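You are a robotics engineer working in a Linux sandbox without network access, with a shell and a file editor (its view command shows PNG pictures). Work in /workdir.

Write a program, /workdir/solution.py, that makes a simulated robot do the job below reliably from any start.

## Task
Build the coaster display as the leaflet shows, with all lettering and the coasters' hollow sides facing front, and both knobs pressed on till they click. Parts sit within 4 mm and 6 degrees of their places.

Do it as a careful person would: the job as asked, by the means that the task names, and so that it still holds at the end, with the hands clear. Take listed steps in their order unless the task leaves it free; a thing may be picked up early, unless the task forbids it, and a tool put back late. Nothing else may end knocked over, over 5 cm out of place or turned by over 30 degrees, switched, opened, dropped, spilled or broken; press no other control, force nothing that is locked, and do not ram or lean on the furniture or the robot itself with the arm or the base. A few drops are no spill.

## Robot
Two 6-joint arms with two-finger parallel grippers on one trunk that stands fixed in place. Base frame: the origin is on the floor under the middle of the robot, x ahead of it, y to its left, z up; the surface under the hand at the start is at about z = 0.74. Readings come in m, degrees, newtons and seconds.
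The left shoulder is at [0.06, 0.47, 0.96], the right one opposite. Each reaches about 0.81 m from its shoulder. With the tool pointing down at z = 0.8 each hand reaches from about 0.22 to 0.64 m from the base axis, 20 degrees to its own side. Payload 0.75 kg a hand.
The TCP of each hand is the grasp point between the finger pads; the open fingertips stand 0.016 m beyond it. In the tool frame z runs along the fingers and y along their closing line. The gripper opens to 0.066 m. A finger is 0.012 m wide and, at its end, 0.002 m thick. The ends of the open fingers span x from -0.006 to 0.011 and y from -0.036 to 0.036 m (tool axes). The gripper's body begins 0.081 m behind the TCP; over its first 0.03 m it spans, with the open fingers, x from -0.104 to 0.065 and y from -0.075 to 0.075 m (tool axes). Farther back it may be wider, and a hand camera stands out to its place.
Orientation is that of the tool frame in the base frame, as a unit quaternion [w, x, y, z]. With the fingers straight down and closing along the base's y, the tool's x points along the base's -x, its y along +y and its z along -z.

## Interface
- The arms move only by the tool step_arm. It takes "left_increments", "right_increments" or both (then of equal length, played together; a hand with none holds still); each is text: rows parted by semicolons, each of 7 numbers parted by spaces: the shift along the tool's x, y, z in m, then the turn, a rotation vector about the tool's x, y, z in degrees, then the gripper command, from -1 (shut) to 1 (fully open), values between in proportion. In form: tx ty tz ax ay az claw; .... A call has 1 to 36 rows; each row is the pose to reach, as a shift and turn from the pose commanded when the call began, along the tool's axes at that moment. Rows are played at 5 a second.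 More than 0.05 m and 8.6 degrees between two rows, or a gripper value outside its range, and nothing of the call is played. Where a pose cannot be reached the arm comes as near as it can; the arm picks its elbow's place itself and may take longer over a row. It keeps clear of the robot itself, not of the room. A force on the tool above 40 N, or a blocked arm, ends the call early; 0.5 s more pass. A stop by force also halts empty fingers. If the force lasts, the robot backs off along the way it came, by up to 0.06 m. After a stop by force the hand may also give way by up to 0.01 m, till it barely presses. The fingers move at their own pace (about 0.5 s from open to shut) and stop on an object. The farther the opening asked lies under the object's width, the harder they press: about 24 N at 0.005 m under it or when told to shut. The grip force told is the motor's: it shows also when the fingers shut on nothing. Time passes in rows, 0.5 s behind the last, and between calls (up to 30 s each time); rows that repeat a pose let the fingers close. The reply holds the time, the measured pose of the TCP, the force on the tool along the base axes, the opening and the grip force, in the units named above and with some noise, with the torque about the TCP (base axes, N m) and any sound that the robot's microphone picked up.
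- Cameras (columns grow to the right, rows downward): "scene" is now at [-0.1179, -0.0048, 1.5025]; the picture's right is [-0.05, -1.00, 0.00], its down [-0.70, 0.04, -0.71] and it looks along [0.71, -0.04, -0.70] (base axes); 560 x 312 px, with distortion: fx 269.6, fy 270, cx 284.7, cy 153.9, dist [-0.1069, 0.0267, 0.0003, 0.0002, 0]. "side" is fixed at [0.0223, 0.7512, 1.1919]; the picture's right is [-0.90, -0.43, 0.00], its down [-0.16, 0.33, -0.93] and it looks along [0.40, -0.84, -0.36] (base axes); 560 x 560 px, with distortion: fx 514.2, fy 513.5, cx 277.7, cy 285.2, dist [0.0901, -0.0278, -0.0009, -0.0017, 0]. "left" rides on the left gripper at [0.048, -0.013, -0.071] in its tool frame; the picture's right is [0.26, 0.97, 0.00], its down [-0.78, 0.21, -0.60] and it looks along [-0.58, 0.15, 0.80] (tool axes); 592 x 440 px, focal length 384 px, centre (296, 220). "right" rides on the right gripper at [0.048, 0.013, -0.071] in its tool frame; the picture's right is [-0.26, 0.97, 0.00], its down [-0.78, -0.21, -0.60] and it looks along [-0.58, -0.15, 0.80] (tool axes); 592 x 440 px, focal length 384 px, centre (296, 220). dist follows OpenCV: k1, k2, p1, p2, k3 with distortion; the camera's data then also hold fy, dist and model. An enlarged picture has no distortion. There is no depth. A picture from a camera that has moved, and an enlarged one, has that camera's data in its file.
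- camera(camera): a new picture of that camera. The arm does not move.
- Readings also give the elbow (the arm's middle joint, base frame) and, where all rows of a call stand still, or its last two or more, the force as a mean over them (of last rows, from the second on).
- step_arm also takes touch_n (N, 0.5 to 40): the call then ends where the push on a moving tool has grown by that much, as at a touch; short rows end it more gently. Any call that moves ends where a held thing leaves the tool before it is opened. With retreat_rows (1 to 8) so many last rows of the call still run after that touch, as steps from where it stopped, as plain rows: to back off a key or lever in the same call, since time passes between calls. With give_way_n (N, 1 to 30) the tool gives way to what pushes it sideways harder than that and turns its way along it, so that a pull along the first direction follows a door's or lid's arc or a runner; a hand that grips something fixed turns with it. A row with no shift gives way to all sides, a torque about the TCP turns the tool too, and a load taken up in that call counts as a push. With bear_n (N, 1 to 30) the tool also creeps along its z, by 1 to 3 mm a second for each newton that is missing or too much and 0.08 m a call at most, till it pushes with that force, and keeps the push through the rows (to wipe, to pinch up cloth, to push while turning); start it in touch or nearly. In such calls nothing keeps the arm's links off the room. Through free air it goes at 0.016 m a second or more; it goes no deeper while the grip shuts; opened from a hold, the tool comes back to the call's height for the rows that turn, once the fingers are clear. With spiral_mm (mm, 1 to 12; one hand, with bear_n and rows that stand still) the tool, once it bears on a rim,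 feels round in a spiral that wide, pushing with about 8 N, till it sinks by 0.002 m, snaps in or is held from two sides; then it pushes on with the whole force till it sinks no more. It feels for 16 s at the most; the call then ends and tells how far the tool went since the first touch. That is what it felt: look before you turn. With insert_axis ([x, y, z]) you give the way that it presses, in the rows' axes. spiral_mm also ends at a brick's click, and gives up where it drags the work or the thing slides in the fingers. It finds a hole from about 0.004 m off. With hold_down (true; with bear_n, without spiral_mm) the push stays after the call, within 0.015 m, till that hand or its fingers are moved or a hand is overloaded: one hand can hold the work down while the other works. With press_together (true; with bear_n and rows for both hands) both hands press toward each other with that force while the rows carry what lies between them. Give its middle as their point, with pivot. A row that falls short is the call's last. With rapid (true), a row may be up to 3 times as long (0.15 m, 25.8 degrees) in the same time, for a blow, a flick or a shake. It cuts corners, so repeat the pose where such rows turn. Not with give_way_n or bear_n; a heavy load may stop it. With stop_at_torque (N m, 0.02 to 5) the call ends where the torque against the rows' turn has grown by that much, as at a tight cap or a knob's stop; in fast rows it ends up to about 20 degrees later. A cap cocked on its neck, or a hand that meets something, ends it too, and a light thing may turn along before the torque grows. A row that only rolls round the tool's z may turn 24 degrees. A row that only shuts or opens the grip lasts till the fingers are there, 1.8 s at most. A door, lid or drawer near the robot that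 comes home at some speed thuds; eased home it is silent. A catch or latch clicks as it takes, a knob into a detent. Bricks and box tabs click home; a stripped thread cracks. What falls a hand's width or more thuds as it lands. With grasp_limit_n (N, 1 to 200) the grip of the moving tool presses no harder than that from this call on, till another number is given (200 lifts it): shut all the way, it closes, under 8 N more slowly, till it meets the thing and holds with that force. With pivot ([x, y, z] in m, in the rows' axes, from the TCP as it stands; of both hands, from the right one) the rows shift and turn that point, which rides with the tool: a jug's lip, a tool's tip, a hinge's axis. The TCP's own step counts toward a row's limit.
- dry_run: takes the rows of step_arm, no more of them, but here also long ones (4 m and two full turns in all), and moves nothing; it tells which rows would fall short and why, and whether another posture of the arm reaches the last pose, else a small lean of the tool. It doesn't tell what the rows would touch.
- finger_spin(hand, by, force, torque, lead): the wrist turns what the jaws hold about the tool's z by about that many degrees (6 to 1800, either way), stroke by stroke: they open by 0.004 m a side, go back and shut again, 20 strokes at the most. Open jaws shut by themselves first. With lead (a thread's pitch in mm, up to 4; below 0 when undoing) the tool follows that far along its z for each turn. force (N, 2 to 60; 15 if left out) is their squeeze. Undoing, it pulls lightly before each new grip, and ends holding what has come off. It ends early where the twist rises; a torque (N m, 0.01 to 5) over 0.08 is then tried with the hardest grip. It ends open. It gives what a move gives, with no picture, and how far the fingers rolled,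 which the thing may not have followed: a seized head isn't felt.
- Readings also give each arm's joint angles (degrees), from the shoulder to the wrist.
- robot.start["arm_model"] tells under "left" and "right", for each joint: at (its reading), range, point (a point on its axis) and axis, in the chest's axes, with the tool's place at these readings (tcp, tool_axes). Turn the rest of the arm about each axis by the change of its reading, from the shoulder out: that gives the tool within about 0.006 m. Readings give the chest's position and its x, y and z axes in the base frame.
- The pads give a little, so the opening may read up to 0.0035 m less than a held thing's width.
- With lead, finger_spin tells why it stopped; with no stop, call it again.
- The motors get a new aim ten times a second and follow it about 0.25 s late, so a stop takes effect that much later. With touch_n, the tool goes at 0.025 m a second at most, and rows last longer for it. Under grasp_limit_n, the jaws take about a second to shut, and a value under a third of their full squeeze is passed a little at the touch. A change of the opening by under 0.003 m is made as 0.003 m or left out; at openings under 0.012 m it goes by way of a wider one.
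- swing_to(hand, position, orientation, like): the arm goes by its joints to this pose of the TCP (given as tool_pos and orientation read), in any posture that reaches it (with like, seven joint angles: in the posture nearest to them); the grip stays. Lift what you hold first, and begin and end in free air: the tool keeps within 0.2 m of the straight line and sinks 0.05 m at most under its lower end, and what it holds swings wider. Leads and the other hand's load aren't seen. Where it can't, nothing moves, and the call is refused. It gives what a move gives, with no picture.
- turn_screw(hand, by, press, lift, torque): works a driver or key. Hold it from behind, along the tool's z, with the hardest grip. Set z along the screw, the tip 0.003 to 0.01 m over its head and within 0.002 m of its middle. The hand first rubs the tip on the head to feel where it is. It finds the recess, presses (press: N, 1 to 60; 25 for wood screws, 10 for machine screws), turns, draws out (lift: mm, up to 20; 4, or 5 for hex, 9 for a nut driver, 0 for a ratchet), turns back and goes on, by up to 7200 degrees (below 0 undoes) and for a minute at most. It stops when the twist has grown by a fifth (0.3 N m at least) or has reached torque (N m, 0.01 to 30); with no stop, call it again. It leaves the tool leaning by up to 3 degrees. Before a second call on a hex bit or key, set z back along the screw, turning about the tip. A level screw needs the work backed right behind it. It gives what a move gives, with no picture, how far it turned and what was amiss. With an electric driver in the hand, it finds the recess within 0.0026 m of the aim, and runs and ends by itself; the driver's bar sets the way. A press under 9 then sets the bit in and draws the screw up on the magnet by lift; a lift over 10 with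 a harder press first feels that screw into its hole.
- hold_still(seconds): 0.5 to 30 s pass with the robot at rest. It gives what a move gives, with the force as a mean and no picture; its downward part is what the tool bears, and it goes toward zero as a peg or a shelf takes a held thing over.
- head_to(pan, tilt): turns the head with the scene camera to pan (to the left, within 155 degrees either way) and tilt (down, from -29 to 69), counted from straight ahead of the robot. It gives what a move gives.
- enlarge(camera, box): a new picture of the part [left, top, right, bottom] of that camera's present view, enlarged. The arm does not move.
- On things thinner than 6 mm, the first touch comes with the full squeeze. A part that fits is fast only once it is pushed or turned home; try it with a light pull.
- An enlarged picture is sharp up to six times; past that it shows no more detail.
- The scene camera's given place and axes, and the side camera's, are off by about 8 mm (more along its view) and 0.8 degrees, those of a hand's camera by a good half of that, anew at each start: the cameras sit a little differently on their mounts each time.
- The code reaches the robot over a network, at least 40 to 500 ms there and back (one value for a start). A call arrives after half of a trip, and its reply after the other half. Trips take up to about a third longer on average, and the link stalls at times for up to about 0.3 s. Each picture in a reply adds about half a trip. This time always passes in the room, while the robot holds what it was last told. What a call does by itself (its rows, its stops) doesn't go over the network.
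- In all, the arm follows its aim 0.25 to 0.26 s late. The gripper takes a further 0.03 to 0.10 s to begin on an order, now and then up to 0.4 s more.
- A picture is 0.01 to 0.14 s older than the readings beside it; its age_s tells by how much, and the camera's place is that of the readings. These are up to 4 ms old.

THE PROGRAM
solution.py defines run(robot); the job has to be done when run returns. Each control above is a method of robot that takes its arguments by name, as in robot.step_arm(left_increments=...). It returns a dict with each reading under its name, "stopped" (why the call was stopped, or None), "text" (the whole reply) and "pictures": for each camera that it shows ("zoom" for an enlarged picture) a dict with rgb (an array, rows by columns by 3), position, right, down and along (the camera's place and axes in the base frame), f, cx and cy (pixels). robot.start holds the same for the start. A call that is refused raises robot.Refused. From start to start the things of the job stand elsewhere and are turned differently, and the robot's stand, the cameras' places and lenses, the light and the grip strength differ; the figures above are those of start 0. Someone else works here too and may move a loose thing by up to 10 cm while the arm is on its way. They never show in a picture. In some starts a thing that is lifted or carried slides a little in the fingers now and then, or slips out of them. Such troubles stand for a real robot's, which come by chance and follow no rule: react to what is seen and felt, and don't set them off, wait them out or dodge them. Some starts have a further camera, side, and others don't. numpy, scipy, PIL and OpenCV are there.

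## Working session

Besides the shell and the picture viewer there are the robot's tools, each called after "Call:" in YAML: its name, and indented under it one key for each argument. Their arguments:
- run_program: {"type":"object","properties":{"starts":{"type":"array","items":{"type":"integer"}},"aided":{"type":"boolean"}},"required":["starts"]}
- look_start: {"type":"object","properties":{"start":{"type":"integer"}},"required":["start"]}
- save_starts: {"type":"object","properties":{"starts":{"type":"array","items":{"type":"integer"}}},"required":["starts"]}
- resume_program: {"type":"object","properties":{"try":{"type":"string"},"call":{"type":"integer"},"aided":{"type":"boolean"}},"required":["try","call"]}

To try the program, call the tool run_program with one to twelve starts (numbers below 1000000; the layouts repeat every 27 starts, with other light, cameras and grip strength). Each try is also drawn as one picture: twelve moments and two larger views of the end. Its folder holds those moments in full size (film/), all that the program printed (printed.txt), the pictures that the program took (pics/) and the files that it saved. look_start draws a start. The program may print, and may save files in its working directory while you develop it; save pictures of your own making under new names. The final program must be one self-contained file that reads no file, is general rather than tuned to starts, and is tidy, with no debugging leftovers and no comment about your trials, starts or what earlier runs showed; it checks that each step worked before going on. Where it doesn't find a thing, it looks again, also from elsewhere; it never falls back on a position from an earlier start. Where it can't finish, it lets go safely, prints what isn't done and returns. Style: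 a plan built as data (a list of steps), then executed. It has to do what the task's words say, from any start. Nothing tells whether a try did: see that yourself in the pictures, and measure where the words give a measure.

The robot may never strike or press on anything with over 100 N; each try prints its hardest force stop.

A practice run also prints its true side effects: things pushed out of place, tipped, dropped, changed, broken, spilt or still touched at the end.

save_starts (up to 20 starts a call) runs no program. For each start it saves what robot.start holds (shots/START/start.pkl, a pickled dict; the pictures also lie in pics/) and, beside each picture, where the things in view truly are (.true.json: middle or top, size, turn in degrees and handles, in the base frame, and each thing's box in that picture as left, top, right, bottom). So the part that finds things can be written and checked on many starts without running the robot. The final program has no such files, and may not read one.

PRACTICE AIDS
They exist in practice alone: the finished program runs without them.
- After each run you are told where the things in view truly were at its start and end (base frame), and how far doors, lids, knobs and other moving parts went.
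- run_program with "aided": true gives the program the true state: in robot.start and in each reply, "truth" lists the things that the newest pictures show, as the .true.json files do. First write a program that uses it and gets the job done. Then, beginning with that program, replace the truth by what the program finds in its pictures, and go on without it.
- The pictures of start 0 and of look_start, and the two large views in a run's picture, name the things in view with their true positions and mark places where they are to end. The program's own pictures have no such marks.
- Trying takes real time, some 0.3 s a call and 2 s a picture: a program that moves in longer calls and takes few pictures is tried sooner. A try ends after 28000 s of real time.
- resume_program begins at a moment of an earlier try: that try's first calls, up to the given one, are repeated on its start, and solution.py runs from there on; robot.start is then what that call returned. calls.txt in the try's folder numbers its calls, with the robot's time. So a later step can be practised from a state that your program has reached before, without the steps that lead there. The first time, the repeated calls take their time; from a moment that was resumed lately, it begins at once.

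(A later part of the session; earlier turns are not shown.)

```bash
cd /workdir; cat > dev/m.py <<'E'
import pickle, json, numpy as np, cv2, glob
for i in range(40):
    T={}
    for f in glob.glob(f'shots/{i}/pics/*.true.json'):
        for x in json.load(open(f))['things']: T[(x['name'],tuple(x['centre']))]=x
    T=list(T.values())
    b=[x for x in T if 'board' in x['name']][0]
    p=[x for x in T if 'plinth' in x['name']][0]
    a=np.radians(b['yaw']+90); R=np.array([[np.cos(a),-np.sin(a)],[np.sin(a),np.cos(a)]])
    d=pickle.load(open(f'shots/{i}/start.pkl','rb'))
    s=f"{i} {len(T)} {'side' in d['pictures']:d} board {b['centre']} {b['yaw']} "
    for x in sorted(T,key=lambda x:x['name']):
        if any(k in x['name'] for k in ('plinth','riser','header','knob')):
            q=R.T@(np.array(x['centre'][:2])-b['centre'][:2])
            s+=f"| {x['name'].split()[-1][:4]} {q[0]*1000:.0f},{q[1]*1000:.0f},{(x['yaw']-b['yaw']+180)%360-180:.0f} "
    print(s)
    s='      '
    for x in sorted(T,key=lambda x:x['name']):
        if not any(k in x['name'] for k in ('plinth','riser','header','knob','board')):
            q=R.T@(np.array(x['centre'][:2])-b['centre'][:2])
            s+=f"| {x['name'].split()[0][:4]} {q[0]*1000:.0f},{q[1]*1000:.0f},{(x['yaw']-b['yaw']+180)%360-180:.0f} "
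    if i<12: print(s)
E
python3 dev/m.py
```

```text
0 16 1 board [0.412, -0.012, 0.753] -91.0 | sign -120,-0,0 | knob 10,344,-32 | knob 24,269,0 | rise -34,-82,176 | plin 85,-1,0 
      | blac -65,305,0 | blue 135,-304,0 | gree -135,-320,0 | oran -81,-304,0 | purp -27,-321,0 | red 81,-321,0 | sign 114,340,0 | sign 114,270,0 | whit -125,305,0 | yell 27,-305,0 
1 16 1 board [0.472, -0.005, 0.753] -90.0 | sign -120,0,0 | knob 6,380,-64 | knob 24,250,-130 | rise -40,0,0 | plin 85,1,0 
      | blac -66,305,0 | blue 136,-303,0 | gree -134,-320,0 | oran -80,-304,0 | purp -26,-320,0 | red 82,-319,0 | sign 113,341,0 | sign 114,271,0 | whit -126,305,0 | yell 28,-304,0 
2 16 1 board [0.416, 0.0, 0.753] -89.0 | sign -120,0,0 | knob 25,340,0 | knob 6,241,-77 | rise -40,-0,0 | plin 85,-0,0 
      | blac -65,304,0 | blue 135,-304,0 | gree -136,-321,0 | oran -81,-305,0 | purp -28,-321,0 | red 80,-320,0 | sign 115,340,0 | sign 115,270,0 | whit -125,304,0 | yell 27,-305,0 
3 16 1 board [0.461, 0.002, 0.753] -89.0 | sign -120,-1,0 | knob 25,315,-165 | knob 25,270,0 | rise -40,-0,0 | plin 85,-0,0 
      | blac -66,304,0 | blue 135,-304,0 | gree -135,-321,0 | oran -81,-305,0 | purp -27,-321,0 | red 81,-320,0 | sign 115,340,0 | sign 115,270,0 | whit -126,304,0 | yell 27,-305,0 
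4 16 1 board [0.502, -0.005, 0.753] -88.0 | sign -120,0,0 | knob 28,339,0 | knob 28,247,-105 | rise -40,0,0 | plin 85,-1,0 
      | blac -62,305,0 | blue 133,-305,0 | gree -137,-319,0 | oran -83,-303,0 | purp -29,-320,0 | red 79,-321,0 | sign 118,339,0 | sign 117,269,0 | whit -122,305,0 | yell 25,-304,0 
5 16 1 board [0.407, -0.001, 0.753] -90.0 | sign -130,27,-167 | knob 31,359,67 | knob 24,270,0 | rise -40,-1,0 | plin 85,0,0 
      | blac -66,304,0 | blue 136,-304,0 | gree -134,-321,0 | oran -80,-305,0 | purp -26,-321,0 | red 82,-320,0 | sign 114,340,0 | sign 114,270,0 | whit -126,304,0 | yell 28,-304,0 
6 16 1 board [0.454, 0.087, 0.753] -91.0 | sign -108,45,-177 | knob 25,339,0 | knob 40,231,158 | rise -40,0,0 | plin 85,-1,0 
      | blac -64,305,0 | blue 133,-305,0 | gree -136,-319,0 | oran -83,-303,0 | purp -28,-320,0 | red 80,-321,0 | sign 115,340,0 | sign 115,270,0 | whit -124,306,0 | yell 25,-304,0 
7 16 1 board [0.418, -0.014, 0.753] -89.0 | sign -120,1,0 | knob -10,444,-76 | knob 27,271,0 | rise -40,1,0 | plin 85,-0,0 
      | blac -63,306,0 | blue 133,-304,0 | gree -138,-319,0 | oran -83,-303,0 | purp -30,-320,0 | red 78,-320,0 | sign 117,339,0 | sign 117,269,0 | whit -123,306,0 | yell 25,-303,0 
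8 16 1 board [0.468, -0.009, 0.753] -91.0 | sign -120,1,0 | knob 47,385,-172 | knob 43,268,11 | rise -76,55,0 | plin 85,-1,0 
      | blac -62,306,0 | blue 132,-305,0 | gree -137,-319,0 | oran -84,-304,0 | purp -29,-320,0 | red 79,-321,0 | sign 117,339,0 | sign 117,269,0 | whit -122,306,0 | yell 24,-305,0 
9 16 1 board [0.411, -0.053, 0.753] -91.0 | sign -120,-0,0 | knob 25,340,0 | knob 25,270,0 | rise -45,17,173 | plin 85,0,0 
      | blac -64,305,0 | blue 135,-304,0 | gree -134,-320,0 | oran -81,-304,0 | purp -26,-320,0 | red 82,-320,0 | sign 115,340,0 | sign 115,270,0 | whit -124,305,0 | yell 27,-304,0 
10 16 1 board [0.492, -0.033, 0.753] -90.0 | sign -123,24,9 | knob 39,384,111 | knob 23,282,104 | rise -40,0,0 | plin 85,0,0 
      | blac -64,305,0 | blue 134,-305,0 | gree -136,-320,0 | oran -82,-304,0 | purp -28,-320,0 | red 80,-320,0 | sign 116,339,0 | sign 116,269,0 | whit -124,305,0 | yell 26,-304,0 
11 16 1 board [0.412, -0.045, 0.753] -90.0 | sign -120,-1,0 | knob 47,382,-144 | knob 37,268,0 | rise -77,38,0 | plin 85,1,0 
      | blac -67,304,0 | blue 138,-303,0 | gree -132,-321,0 | oran -78,-305,0 | purp -24,-320,0 | red 84,-319,0 | sign 112,341,0 | sign 113,271,0 | whit -127,304,0 | yell 30,-304,0 
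12 16 1 board [0.414, 0.016, 0.753] -90.0 | sign -120,0,0 | knob 42,349,27 | knob 35,232,111 | rise -54,18,6 | plin 85,0,0 
13 16 1 board [0.442, -0.025, 0.753] -90.0 | sign -120,1,0 | knob 15,395,-12 | knob 16,229,-77 | rise -40,0,0 | plin 85,-1,0 
14 16 1 board [0.461, -0.041, 0.753] -91.0 | sign -96,-1,-4 | knob 8,354,97 | knob 23,270,0 | rise -40,-1,0 | plin 79,31,174 
15 16 1 board [0.405, -0.027, 0.753] -89.0 | sign -120,0,0 | knob 12,315,27 | knob 26,270,0 | rise -40,-0,0 | plin 85,-0,0 
16 16 1 board [0.474, -0.075, 0.753] -91.0 | sign -166,46,-1 | knob 38,351,85 | knob 24,251,-151 | rise -40,0,0 | plin 85,0,0 
17 16 1 board [0.459, -0.056, 0.753] -89.0 | sign -120,0,0 | knob 25,319,-49 | knob 26,270,0 | rise -40,-0,0 | plin 85,-0,0 
18 16 1 board [0.47, 0.057, 0.753] -91.0 | sign -120,1,0 | knob 26,356,-176 | knob 19,249,118 | rise -40,0,0 | plin 85,-1,0 
19 16 1 board [0.448, -0.037, 0.753] -91.0 | sign -125,38,-169 | knob 10,395,-83 | knob 27,244,31 | rise -37,-70,3 | plin 85,-1,0 
20 16 1 board [0.42, 0.012, 0.753] -90.0 | sign -109,-11,179 | knob 33,396,-49 | knob 43,243,117 | rise -40,0,0 | plin 85,1,0 
21 16 1 board [0.415, -0.002, 0.753] -90.0 | sign -120,0,0 | knob 46,351,118 | knob 34,199,73 | rise -52,-63,-176 | plin 152,14,-1 
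22 16 1 board [0.47, -0.074, 0.753] -92.0 | sign -130,74,-13 | knob -4,444,32 | knob 11,243,159 | rise -40,-0,0 | plin 85,-1,0 
23 16 1 board [0.406, -0.025, 0.753] -90.0 | sign -121,14,170 | knob 21,322,-177 | knob 8,262,107 | rise -40,0,0 | plin 85,-1,0 
24 16 1 board [0.505, -0.039, 0.753] -90.0 | sign -126,19,175 | knob 21,389,48 | knob 13,235,44 | rise -40,0,0 | plin 85,-1,0 
25 16 1 board [0.412, 0.001, 0.753] -90.0 | sign -98,10,1 | knob 26,390,121 | knob 24,270,0 | rise -22,44,177 | plin 85,0,0 
26 16 1 board [0.507, -0.055, 0.753] -89.0 | sign -120,-1,0 | knob 31,387,-132 | knob 31,280,54 | rise -46,-75,-178 | plin 67,8,177 
27 16 1 board [0.412, -0.012, 0.753] -91.0 | sign -120,-0,0 | knob 10,344,-32 | knob 24,269,0 | rise -34,-82,176 | plin 85,-1,0 
28 16 1 board [0.472, -0.005, 0.753] -90.0 | sign -120,0,0 | knob 6,380,-64 | knob 24,250,-130 | rise -40,0,0 | plin 85,1,0 
29 16 1 board [0.416, -0.001, 0.753] -89.0 | sign -120,1,0 | knob 25,341,0 | knob 6,242,-77 | rise -40,1,0 | plin 85,1,0 
30 16 1 board [0.461, 0.002, 0.753] -89.0 | sign -120,-1,0 | knob 25,315,-165 | knob 25,270,0 | rise -40,-0,0 | plin 85,-0,0 
31 16 1 board [0.502, -0.005, 0.753] -88.0 | sign -120,0,0 | knob 28,339,0 | knob 28,247,-105 | rise -40,0,0 | plin 85,-1,0 
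32 16 1 board [0.407, -0.001, 0.753] -90.0 | sign -130,27,-167 | knob 31,359,67 | knob 24,270,0 | rise -40,-1,0 | plin 85,0,0 
33 16 1 board [0.454, 0.087, 0.753] -91.0 | sign -108,45,-177 | knob 25,339,0 | knob 40,231,158 | rise -40,0,0 | plin 85,-1,0 
34 16 1 board [0.418, -0.014, 0.753] -89.0 | sign -120,1,0 | knob -10,444,-76 | knob 27,271,0 | rise -40,1,0 | plin 85,-0,0 
35 16 1 board [0.468, -0.009, 0.753] -91.0 | sign -120,1,0 | knob 47,385,-172 | knob 43,268,11 | rise -76,55,0 | plin 85,-1,0 
36 16 1 board [0.411, -0.053, 0.753] -91.0 | sign -120,-0,0 | knob 25,339,0 | knob 25,269,0 | rise -45,17,173 | plin 85,-1,0 
37 16 1 board [0.492, -0.033, 0.753] -90.0 | sign -123,24,9 | knob 39,384,111 | knob 23,282,104 | rise -40,0,0 | plin 85,0,0 
38 16 1 board [0.412, -0.045, 0.753] -90.0 | sign -120,-1,0 | knob 47,382,-144 | knob 37,268,0 | rise -77,38,0 | plin 85,0,0 
39 16 1 board [0.414, 0.016, 0.753] -90.0 | sign -120,0,0 | knob 42,349,27 | knob 35,232,111 | rise -54,18,6 | plin 85,0,0 
```

```bash
cd /workdir; cat > solution.py <<'E'
import numpy as np, time, pickle
from scipy.spatial.transform import Rotation as Rot
from PIL import Image
def run(robot):
    s=robot.start
    print(s.keys())
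    print(dir(robot))
    t=time.time()
    r=robot.swing_to(hand='left',position=[0.30,0.40,1.08],orientation=[0,0,1,0]); print(r['text'], time.time()-t)
    r=robot.swing_to(hand='right',position=[0.30,-0.40,1.08],orientation=[0,0,1,0]); print(r['text'], time.time()-t)
    r=robot.camera(camera='scene'); print(r['text'], time.time()-t)
    for box in ([215,65,345,160],[220,68,285,115],[275,68,340,115],[220,105,285,155],[275,105,340,155],[210,160,345,205],[210,195,360,245],[160,130,225,250],[345,150,415,250]):
        r=robot.enlarge(camera='scene',box=box); print(r['text'], time.time()-t)
        print({k:{a:(b.shape if a=='rgb' else b) for a,b in p.items()} for k,p in r['pictures'].items()})
    r=robot.step_arm(left_increments='0 0 0 0 0 0 1; 0 0 0.01 0 0 0 1'); print(r['text'], r['pictures'].keys(), time.time()-t)
    print(r.get('truth'))
    r=robot.step_arm(right_increments='0 0 0 0 0 0 1; 0 0 0.01 0 0 0 1'); print(r['text'], r['pictures'].keys(), time.time()-t)
    r=robot.dry_run(right_increments='0 0 0 0 0 0 1; -0.5 0 0.01 0 0 0 1'); print(r, time.time()-t)
    r=robot.hold_still(seconds=0.5); print(r['text'], time.time()-t)
E
```

```text
(no output)
```

Call:
run_program:
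  starts: [0]
  aided: true

```text
start 0: the program ran to its end; ended at 7 s after 16 calls; force stops 0; side effects: none; picture: runs/003_start0/film.png
truly, at the start (base frame, m): terrazzo display plinth middle [0.497, -0.014, 0.777], turned -91.0 degrees; slotted oak riser middle [0.377, -0.093, 0.771], turned 85.0 degrees; purple display coaster middle [0.379, -0.332, 0.8], turned -91.0 degrees; blue display coaster middle [0.542, -0.318, 0.8], turned -91.0 degrees; green display coaster middle [0.271, -0.33, 0.8], turned -91.0 degrees; yellow display coaster middle [0.434, -0.317, 0.8], turned -91.0 degrees; orange display coaster middle [0.326, -0.315, 0.8], turned -91.0 degrees; red display coaster middle [0.487, -0.334, 0.8], turned -91.0 degrees; sign post middle [0.532, 0.326, 0.852], turned -91.0 degrees; sign post middle [0.531, 0.256, 0.852], turned -91.0 degrees; header sign middle [0.292, -0.01, 0.769], turned -91.0 degrees; black price tile middle [0.352, 0.294, 0.774], turned -91.0 degrees; white price tile middle [0.292, 0.295, 0.774], turned -91.0 degrees; post knob middle [0.428, 0.332, 0.762], turned -123.0 degrees; post knob middle [0.441, 0.257, 0.762], turned -91.0 degrees; coaster display work board middle [0.412, -0.012, 0.753], turned -91.0 degrees
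truly, at the end (base frame, m): terrazzo display plinth middle [0.497, -0.014, 0.777], turned -91.0 degrees; slotted oak riser middle [0.377, -0.093, 0.771], turned 85.0 degrees; purple display coaster middle [0.379, -0.332, 0.8], turned -91.0 degrees; blue display coaster middle [0.542, -0.318, 0.8], turned -91.0 degrees; green display coaster middle [0.271, -0.33, 0.8], turned -91.0 degrees; yellow display coaster middle [0.434, -0.317, 0.8], turned -91.0 degrees; orange display coaster middle [0.326, -0.315, 0.8], turned -91.0 degrees; red display coaster middle [0.487, -0.334, 0.8], turned -91.0 degrees; sign post middle [0.532, 0.326, 0.852], turned -91.0 degrees; sign post middle [0.531, 0.256, 0.852], turned -91.0 degrees; header sign middle [0.292, -0.01, 0.769], turned -91.0 degrees; black price tile middle [0.352, 0.294, 0.774], turned -91.0 degrees; white price tile middle [0.292, 0.295, 0.774], turned -91.0 degrees; post knob middle [0.428, 0.332, 0.762], turned -123.0 degrees; post knob middle [0.441, 0.257, 0.762], turned -91.0 degrees
ilt': 90, 'foot_top_z': [0.747, 0.853]}, {'name': 'green display coaster', 'centre': [0.271, -0.33, 0.8], 'size': [0.1, 0.1, 0.01], 'yaw': -91.0, 'tilt': 90, 'foot_top_z': [0.747, 0.853]}, {'name': 'yellow display coaster', 'centre': [0.434, -0.317, 0.8], 'size': [0.1, 0.1, 0.01], 'yaw': -91.0, 'tilt': 90, 'foot_top_z': [0.747, 0.853]}, {'name': 'orange display coaster', 'centre': [0.326, -0.315, 0.8], 'size': [0.1, 0.1, 0.01], 'yaw': -91.0, 'tilt': 90, 'foot_top_z': [0.747, 0.853]}, {'name': 'red display coaster', 'centre': [0.487, -0.334, 0.8], 'size': [0.1, 0.1, 0.01], 'yaw': -91.0, 'tilt': 90, 'foot_top_z': [0.747, 0.853]}, {'name': 'sign post', 'centre': [0.532, 0.326, 0.852], 'size': [0.016, 0.016, 0.204], 'yaw': -91.0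, 'tilt': 0, 'foot_top_z': [0.75, 0.954]}, {'name': 'sign post', 'centre': [0.531, 0.256, 0.852], 'size': [0.016, 0.016, 0.204], 'yaw': -91.0, 'tilt': 0, 'foot_top_z': [0.75, 0.954]}, {'name': 'header sign', 'centre': [0.292, -0.01, 0.769], 'size': [0.388, 0.02, 0.04], 'yaw': -91.0, 'tilt': 0, 'foot_top_z': [0.749, 0.789]}, {'name': 'black price tile', 'centre': [0.352, 0.294, 0.774], 'size': [0.05, 0.006, 0.042], 'yaw': -91.0, 'tilt': 0, 'foot_top_z': [0.753, 0.795]}, {'name': 'white price tile', 'centre': [0.292, 0.295, 0.774], 'size': [0.05, 0.006, 0.042], 'yaw': -91.0, 'tilt': 0, 'foot_top_z': [0.753, 0.795]}, {'name': 'post knob', 'centre': [0.428, 0.332, 0.762], 'size': [0.025, 0.025, 0.027], 'yaw': -123.0, 'tilt': 0, 'foot_top_z': [0.749, 0.776]}, {'name': 'post knob', 'centre': [0.441, 0.257, 0.762], 'size': [0.025, 0.025, 0.027], 'yaw': -91.0, 'tilt': 0, 'foot_top_z': [0.749, 0.776]}], 'pictures': {}} 4.091374635696411
t: 6.9
left_tool_pos: [0.3009, 0.399, 1.065]
left_orientation: [-0.008, 0.002, 1.0, 0.002]
left_wrist_force: [3.3, -1.6, 2.4]
left_mean force: [2.49, -1.35, 1.47]
left_moment: [0.05, 0.04, 0.07]
left_opening: 0.066
left_grasp_force: 0.0
left_joint angles: [16.4, -19.8, 0.0, 109.4, 0.0, 91.4, 16.2]
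left_elbow: [0.016, 0.4829, 1.262]
right_tool_pos: [0.3006, -0.3996, 1.0654]
right_orientation: [-0.009, 0.001, 1.0, -0.003]
right_wrist_force: [3.1, 1.0, 2.0]
right_mean force: [2.56, 1.41, 2.01]
right_moment: [-0.05, 0.04, -0.04]
right_opening: 0.066
right_grasp_force: 0.0
right_joint angles: [16.3, -19.8, 0.0, 109.3, 0.0, 91.6, 16.4]
right_elbow: [0.0162, -0.4831, 1.2621]
chest position: [-0.0, 0.0, 0.9599]
chest axes: [[1.0, 0.0, 0.0], [0.0, 1.0, 0.0], [0.0, 0.0, 1.0]]
head pan, tilt: [-3.1, 44.4] 4.339866399765015
```

```bash
cd /workdir; ls -R runs/003_start0; cut -c1-600 runs/003_start0/printed.txt | head -120; cat runs/003_start0/calls.txt
```

```text
runs/003_start0:
calls.txt
film
film.png
pics
printed.txt
solution.py

runs/003_start0/film:
00_0s.png
01_0s.png
02_0s.png
03_3s.png
04_3s.png
05_3s.png
06_3s.png
07_3s.png
08_3s.png
09_7s.png
10_7s.png
11_7s.png

runs/003_start0/pics:
000_left.json
000_left.png
000_right.json
000_right.png
000_scene.json
000_scene.png
000_side.json
000_side.png
003_scene.json
003_scene.png
004_zoom.json
004_zoom.png
005_zoom.json
005_zoom.png
006_zoom.json
006_zoom.png
007_zoom.json
007_zoom.png
008_zoom.json
008_zoom.png
009_zoom.json
009_zoom.png
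010_zoom.json
010_zoom.png
011_zoom.json
011_zoom.png
012_zoom.json
012_zoom.png
dict_keys(['stopped', 'text', 't', 'left_tool_pos', 'left_orientation', 'left_wrist_force', 'left_moment', 'left_opening', 'left_grasp_force', 'left_joint angles', 'left_elbow', 'right_tool_pos', 'right_orientation', 'right_wrist_force', 'right_moment', 'right_opening', 'right_grasp_force', 'right_joint angles', 'right_elbow', 'chest position', 'chest axes', 'head pan, tilt', 'truth', 'pictures', 'arm_model'])
['Refused', '__class__', '__delattr__', '__dict__', '__dir__', '__doc__', '__eq__', '__firstlineno__', '__format__', '__ge__', '__getattr__', '__getattribute__', '__getstate__', '__gt__', '__hash__', '__init__', '__init_subclass__', '__le__', '__lt__', '__module__', '__ne__', '__new__', '__reduce__', '__reduce_ex__', '__repr__', '__setattr__', '__sizeof__', '__static_attributes__', '__str__', '__subclasshook__', '__weakref__', '_answer', '_n', 'start']
t: 1.7
left_tool_pos: [0.301, 0.3981, 1.0766]
left_orientation: [-0.007, 0.001, 1.0, 0.002]
left_wrist_force: [2.4, -1.6, 1.5]
left_moment: [0.04, 0.04, 0.03]
left_opening: 0.066
left_grasp_force: 0.0
left_joint angles: [16.6, -19.7, 0.0, 107.1, 0.0, 93.5, 16.5]
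left_elbow: [0.017, 0.4829, 1.2631]
right_tool_pos: [0.3146, -0.1616, 1.0433]
right_orientation: [-0.007, -0.003, 1.0, -0.009]
right_wrist_force: [0.2, 0.3, 0.7]
right_moment: [0.02, 0.06, -0.01]
right_opening: 0.066
right_grasp_force: 0.0
right_joint angles: [50.5, 8.7, 0.0, 82.1, 0.0, 90.4, 50.1]
right_elbow: [0.126, -0.3889, 1.247]
chest position: [-0.0, 0.0, 0.9599]
chest axes: [[1.0, 0.0001, 0.0], [-0.0001, 1.0, 0.0], [0.0, 0.0, 1.0]]
head pan, tilt: [-3.1, 44.4] 0.47719621658325195
t: 3.1
left_tool_pos: [0.3006, 0.3982, 1.0762]
left_orientation: [-0.008, 0.001, 1.0, 0.002]
left_wrist_force: [1.9, -1.5, 1.9]
left_moment: [0.0, 0.04, 0.07]
left_opening: 0.066
left_grasp_force: 0.1
left_joint angles: [16.6, -19.8, 0.0, 107.2, 0.0, 93.5, 16.4]
left_elbow: [0.016, 0.4829, 1.262]
right_tool_pos: [0.3016, -0.3986, 1.0762]
right_orientation: [-0.006, 0.002, 1.0, -0.003]
right_wrist_force: [3.9, 1.4, 1.7]
right_moment: [0.0, -0.05, -0.04]
right_opening: 0.066
right_grasp_force: 0.0
right_joint angles: [16.5, -19.6, 0.0, 107.1, 0.0, 93.4, 16.7]
right_elbow: [0.017, -0.4828, 1.2632]
chest position: [-0.0, 0.0, 0.9599]
chest axes: [[1.0, -0.0001, 0.0], [0.0001, 1.0, 0.0], [0.0, 0.0, 1.0]]
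head pan, tilt: [-3.1, 44.4] 0.8821616172790527
taken 1.2657966613769531
3.23 times; it has an f, cx and cy of its own 1.5114924907684326
{'zoom': {'position': array([-0.1179, -0.0048,  1.5025]), 'right': array([-0.0534, -0.9986,  0.    ]), 'down': array([-0.6991,  0.0374, -0.714 ]), 'along': array([ 0.713 , -0.0381, -0.7001]), 'f': 869.6, 'cx': 295.7, 'cy': 291.8, 'age_s': 0.021, 'rgb': (312, 560, 3)}}
6.44 times; it has an f, cx and cy of its own 1.7500569820404053
{'zoom': {'position': array([-0.1179, -0.0048,  1.5025]), 'right': array([-0.0534, -0.9986,  0.    ]), 'down': array([-0.6991,  0.0374, -0.714 ]), 'along': array([ 0.713 , -0.0381, -0.7001]), 'f': 1736.0, 'cx': 491.0, 'cy': 562.2, 'age_s': 0.045, 'rgb': (312, 560, 3)}}
6.46 times; it has an f, cx and cy of its own 1.9746932983398438
{'zoom': {'position': array([-0.1179, -0.0048,  1.5025]), 'right': array([-0.0534, -0.9986,  0.    ]), 'down': array([-0.6991,  0.0374, -0.714 ]), 'along': array([ 0.713 , -0.0381, -0.7001]), 'f': 1742.5, 'cx': 130.1, 'cy': 563.2, 'age_s': 0.048, 'rgb': (312, 560, 3)}}
6.18 times; it has an f, cx and cy of its own 2.208495855331421
{'zoom': {'position': array([-0.1179, -0.0048,  1.5025]), 'right': array([-0.0534, -0.9986,  0.    ]), 'down': array([-0.6991,  0.0374, -0.714 ]), 'along': array([ 0.713 , -0.0381, -0.7001]), 'f': 1667.3, 'cx': 481.2, 'cy': 305.0, 'age_s': 0.029, 'rgb': (312, 560, 3)}}
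6.20 times; it has an f, cx and cy of its own 2.4338760375976562
{'zoom': {'position': array([-0.1179, -0.0048,  1.5025]), 'right': array([-0.0534, -0.9986,  0.    ]), 'down': array([-0.6991,  0.0374, -0.714 ]), 'along': array([ 0.713 , -0.0381, -0.7001]), 'f': 1670.3, 'cx': 137.2, 'cy': 305.0, 'age_s': 0.019, 'rgb': (312, 560, 3)}}
4.10 times; it has an f, cx and cy of its own 2.6823172569274902
{'zoom': {'position': array([-0.1179, -0.0048,  1.5025]), 'right': array([-0.0534, -0.9986,  0.    ]), 'down': array([-0.6991,  0.0374, -0.714 ]), 'along': array([ 0.713 , -0.0381, -0.7001]), 'f': 1106.2, 'cx': 310.2, 'cy': 37.4, 'age_s': 0.023, 'rgb': (312, 560, 3)}}
3.66 times; it has an f, cx and cy of its own 2.91900897026062
{'zoom': {'position': array([-0.1179, -0.0048,  1.5025]), 'right': array([-0.0534, -0.9986,  0.    ]), 'down': array([-0.6991,  0.0374, -0.714 ]), 'along': array([ 0.713 , -0.0381, -0.7001]), 'f': 986.3, 'cx': 278.9, 'cy': -89.2, 'age_s': 0.036, 'rgb': (312, 560, 3)}}
2.52 times; it has an f, cx and cy of its own 3.1831297874450684
{'zoom': {'position': array([-0.1179, -0.0048,  1.5025]), 'right': array([-0.0534, -0.9986,  0.    ]), 'down': array([-0.6991,  0.0374, -0.714 ]), 'along': array([ 0.713 , -0.0381, -0.7001]), 'f': 678.1, 'cx': 518.1, 'cy': 61.5, 'age_s': 0.017, 'rgb': (312, 560, 3)}}
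3.01 times; it has an f, cx and cy of its own 3.439993143081665
{'zoom': {'position': array([-0.1179, -0.0048,  1.5025]), 'right': array([-0.0534, -0.9986,  0.    ]), 'down': array([-0.6991,  0.0374, -0.714 ]), 'along': array([ 0.713 , -0.0381, -0.7001]), 'f': 811.0, 'cx': -14.7, 'cy': 11.9, 'age_s': 0.03, 'rgb': (312, 560, 3)}}
t: 4.9
left_tool_pos: [0.3011, 0.3988, 1.0654]
left_orientation: [-0.008, 0.002, 1.0, 0.002]
left_wrist_force: [2.4, -2.3, 2.6]
left_moment: [0.0, 0.05, 0.07]
left_opening: 0.066
left_grasp_force: 0.0
left_joint angles: [16.5, -19.8, 0.0, 109.3, 0.0, 91.5, 16.3]
left_elbow: [0.016, 0.4829, 1.262]
right_tool_pos: [0.3012, -0.3987, 1.0757]
right_orientation: [-0.007, 0.002, 1.0, -0.003]
right_wrist_force: [3.1, 0.6, 1.9]
right_moment: [-0.03, -0.05, -0.07]
right_opening: 0.066
right_grasp_force: 0.1
right_joint angles: [16.5, -19.7, 0.0, 107.2, 0.0, 93.4, 16.6]
right_elbow: [0.017, -0.4828, 1.2632]
left joints allow a turn about the tool's z of: [190.0, -150.0]
chest position: [-0.0, 0.0, 0.9599]
chest axes: [[1.0, 0.0, 0.0], [0.0, 1.0, 0.0], [0.0, 0.0, 1.0]]
head pan, tilt: [-3.1, 44.4] dict_keys([]) 3.725903034210205
[{'name': 'terrazzo display plinth', 'centre': [0.497, -0.014, 0.777], 'size': [0.4, 0.13, 0.056], 'yaw': -91.0, 'tilt': 0, 'foot_top_z': [0.749, 0.805]}, {'name': 'slotted oak riser', 'centre': [0.377, -0.093, 0.771], 'size': [0.32, 0.04, 0.045], 'yaw': 85.0, 'tilt': 0, 'foot_top_z': [0.749, 0.794]}, {'name': 'purple display coaster', 'centre': [0.379, -0.332, 0.8], 'size': [0.1, 0.1, 0.01], 'yaw': -91.0, 'tilt': 90, 'foot_top_z': [0.747, 0.853]}, {'name': 'blue display coaster', 'centre': [0.542, -0.318, 0.8], 'size': [0.1, 0.1, 0.01], 'yaw': -91.0, 'tilt': 90, 'foot_top_z': [0.747, 0.853]},
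t: 5.8
left_tool_pos: [0.301, 0.3989, 1.0651]
left_orientation: [-0.008, 0.002, 1.0, 0.002]
left_wrist_force: [2.9, -0.8, 2.0]
left_moment: [0.02, 0.03, 0.04]
left_opening: 0.066
left_grasp_force: 0.2
left_joint angles: [16.5, -19.8, 0.0, 109.3, 0.0, 91.4, 16.3]
left_elbow: [0.016, 0.4829, 1.262]
right_tool_pos: [0.3008, -0.3995, 1.0656]
right_orientation: [-0.009, 0.001, 1.0, -0.003]
right_wrist_force: [2.6, 1.5, 2.3]
right_moment: [-0.05, 0.0, -0.07]
right_opening: 0.066
right_grasp_force: 0.0
right_joint angles: [16.4, -19.8, 0.0, 109.3, 0.0, 91.6, 16.4]
right_elbow: [0.0162, -0.4831, 1.2621]
right joints allow a turn about the tool's z of: [150.0, -190.0]
chest position: [-0.0, 0.0, 0.9599]
chest axes: [[1.0, 0.0, 0.0], [0.0, 1.0, 0.0], [0.0, 0.0, 1.0]]
head pan, tilt: [-3.1, 44.4] dict_keys([]) 4.005305528640747
{'stopped': None, 'text': 'right hand would fall short: row 2 (row 2: the arm is stretched; short by 0.22 m and 0.0 degrees; no clear posture reaches the last pose from here)', 'right hand would fall short': 'row 2 (row 2: the arm is stretched; short by 0.22 m and 0.0 degrees; no clear posture reaches the last pose from here)', 'truth': [{'name': 'terrazzo display plinth', 'centre': [0.497, -0.014, 0.777], 'size': [0.4, 0.13, 0.056], 'yaw': -91.0, 'tilt': 0, 'foot_top_z': [0.749, 0.805]}, {'name': 'slotted oak riser', 'centre': [0.377, -0.093, 0.771], 'size': [0.32, 0.04, 0.045], 'yaw': 85.0, 
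t: 6.9
left_tool_pos: [0.3009, 0.399, 1.065]
left_orientation: [-0.008, 0.002, 1.0, 0.002]
left_wrist_force: [3.3, -1.6, 2.4]
left_mean force: [2.49, -1.35, 1.47]
left_moment: [0.05, 0.04, 0.07]
left_opening: 0.066
left_grasp_force: 0.0
left_joint angles: [16.4, -19.8, 0.0, 109.4, 0.0, 91.4, 16.2]
left_elbow: [0.016, 0.4829, 1.262]
right_tool_pos: [0.3006, -0.3996, 1.0654]
right_orientation: [-0.009, 0.001, 1.0, -0.003]
right_wrist_force: [3.1, 1.0, 2.0]
right_mean force: [2.56, 1.41, 2.01]
right_moment: [-0.05, 0.04, -0.04]
1 1.7 s swing_to
2 3.1 s swing_to
3 3.1 s camera
4 3.2 s enlarge
5 3.3 s enlarge
6 3.4 s enlarge
7 3.5 s enlarge
8 3.6 s enlarge
9 3.6 s enlarge
10 3.7 s enlarge
11 3.8 s enlarge
12 3.9 s enlarge
13 4.9 s step_arm
14 5.8 s step_arm
15 5.9 s dry_run
16 6.9 s hold_still
```

View /workdir/runs/003_start0/film.png

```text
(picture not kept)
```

```bash
cd /workdir; cat > dev/mont.py <<'E'
import sys,cv2,numpy as np
# usage: mont.py out cols scale files...
out,cols,sc=sys.argv[1],int(sys.argv[2]),float(sys.argv[3])
ims=[]
for f in sys.argv[4:]:
    i=cv2.imread(f)
    i=cv2.resize(i,None,fx=sc,fy=sc,interpolation=cv2.INTER_CUBIC if sc>1 else cv2.INTER_AREA)
    cv2.putText(i,f.split('/')[-1][:-4],(3,12),0,0.45,(0,255,255),1)
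    ims.append(i)
H=max(i.shape[0] for i in ims);W=max(i.shape[1] for i in ims)
rows=(len(ims)+cols-1)//cols
M=np.zeros((rows*H,cols*W,3),np.uint8)
for k,i in enumerate(ims):
    M[k//cols*H:k//cols*H+i.shape[0],k%cols*W:k%cols*W+i.shape[1]]=i
cv2.imwrite(out,M)
E
python3 dev/mont.py dev/a.png 2 1.6 runs/003_start0/pics/00[5678]_zoom.png; python3 dev/mont.py dev/b.png 2 1.6 runs/003_start0/pics/{009,010,011,012}_zoom.png
```

```text
(no output)
```

View /workdir/dev/a.png

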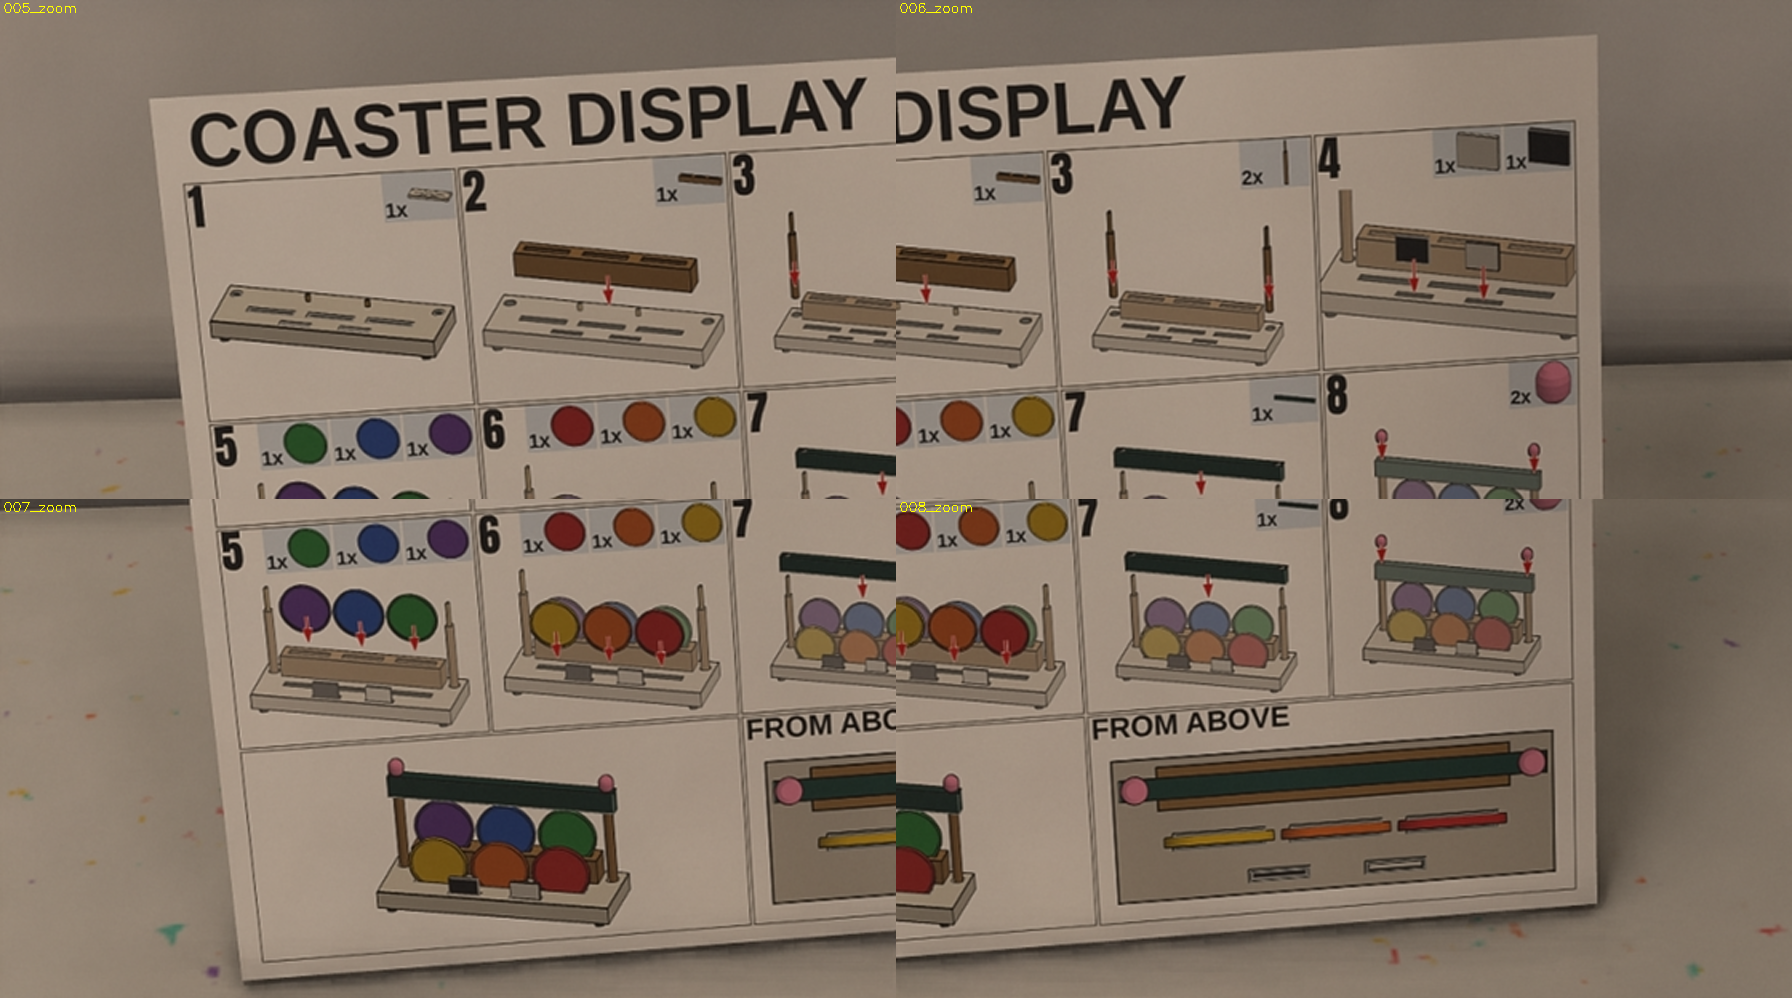

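View /workdir/dev/b.png

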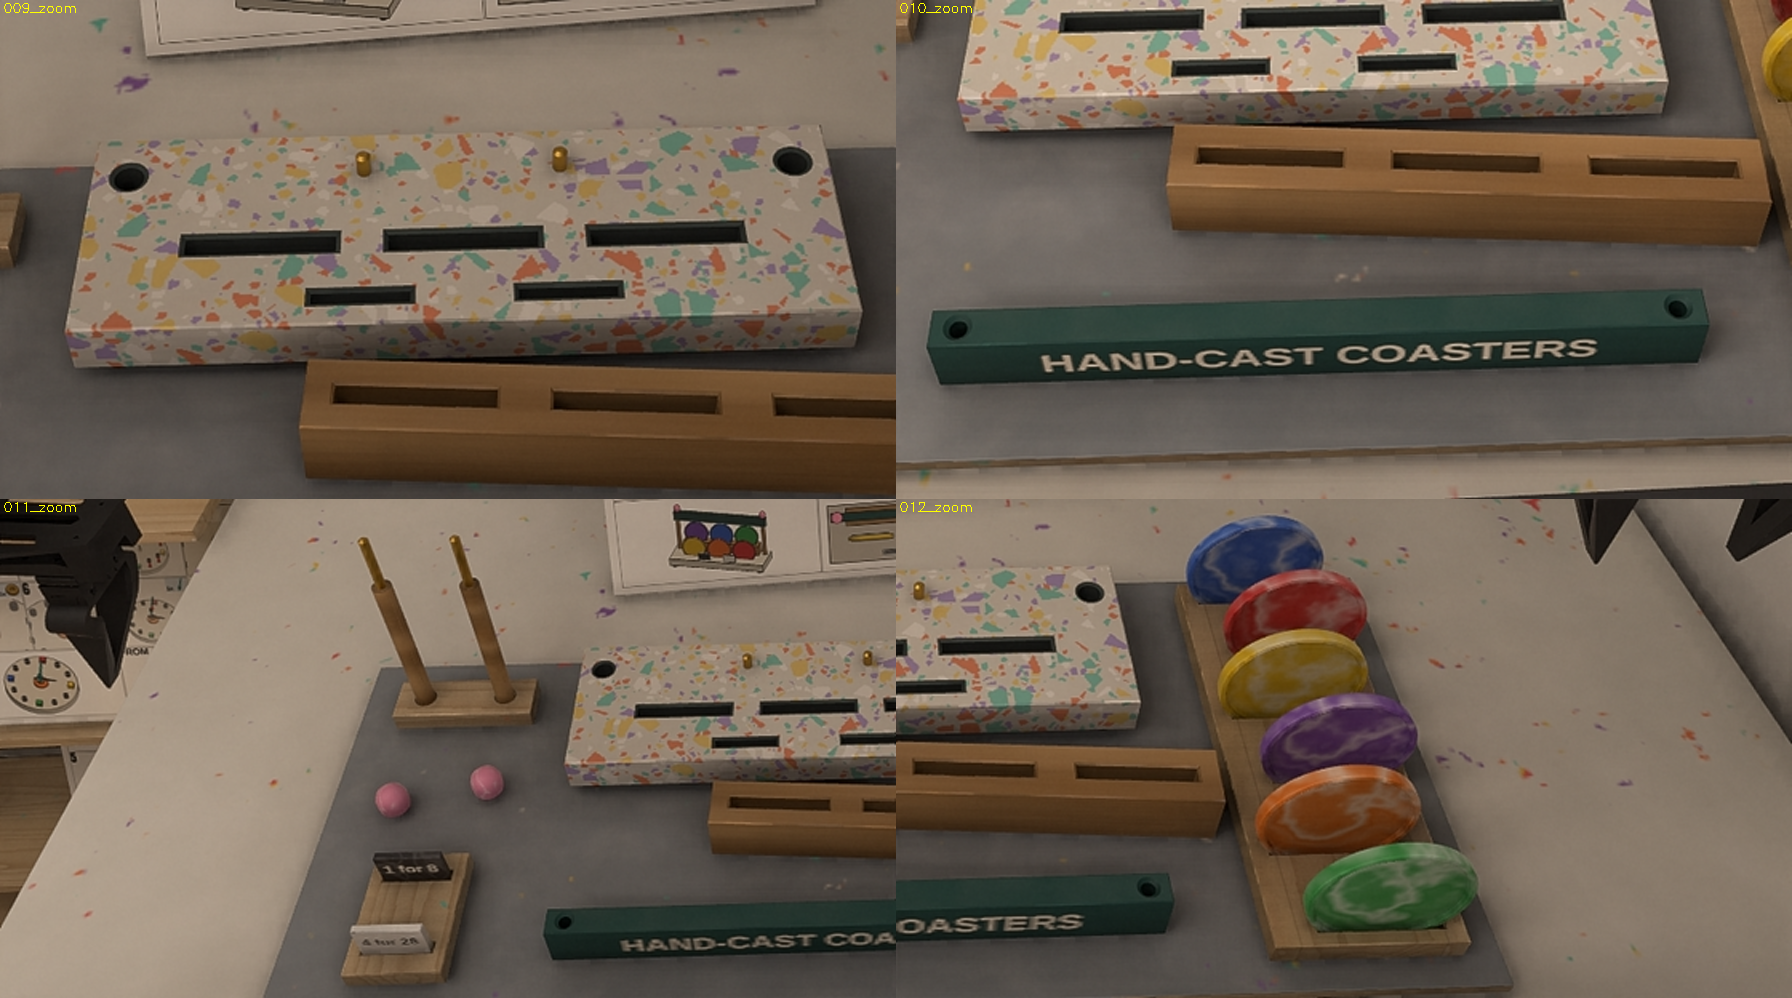

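```bash
cd /workdir; cat > solution.py <<'E'
import numpy as np, time, pickle, cv2
def proj(p,X):
    d=np.asarray(X,float)-p['position']
    c=np.array([d@p['right'],d@p['down'],d@p['along']])
    x,y=c[0]/c[2],c[1]/c[2]
    if 'dist' in p:
        k=p['dist']; r2=x*x+y*y; s=1+k[0]*r2+k[1]*r2*r2
        x,y=x*s,y*s
    return np.array([p['f']*x+p['cx'],p.get('fy',p['f'])*y+p['cy']])
def run(robot):
    s=robot.start
    r=robot.swing_to(hand='left',position=[0.25,0.45,1.10],orientation=[0,0,1,0])
    r=robot.swing_to(hand='right',position=[0.25,-0.45,1.10],orientation=[0,0,1,0])
    r=robot.camera(camera='scene'); p=r['pictures']['scene']
    b=np.array([t for t in s['truth'] if 'board' in t['name']][0]['centre'])
    def z(c,w):
        u=proj(p,b+np.array(c)); h=w*312/560
        robot.enlarge(camera='scene',box=[int(u[0]-w),int(u[1]-h),int(u[0]+w),int(u[1]+h)])
    z([0.36,0.02,0.10],80)
    z([0.0,0,0.02],85)
    z([0.0,0.3,0.05],80)
    z([-0.06,-0.31,0.05],50)
    z([0.08,-0.31,0.05],45)
E
```

```text
(no output)
```

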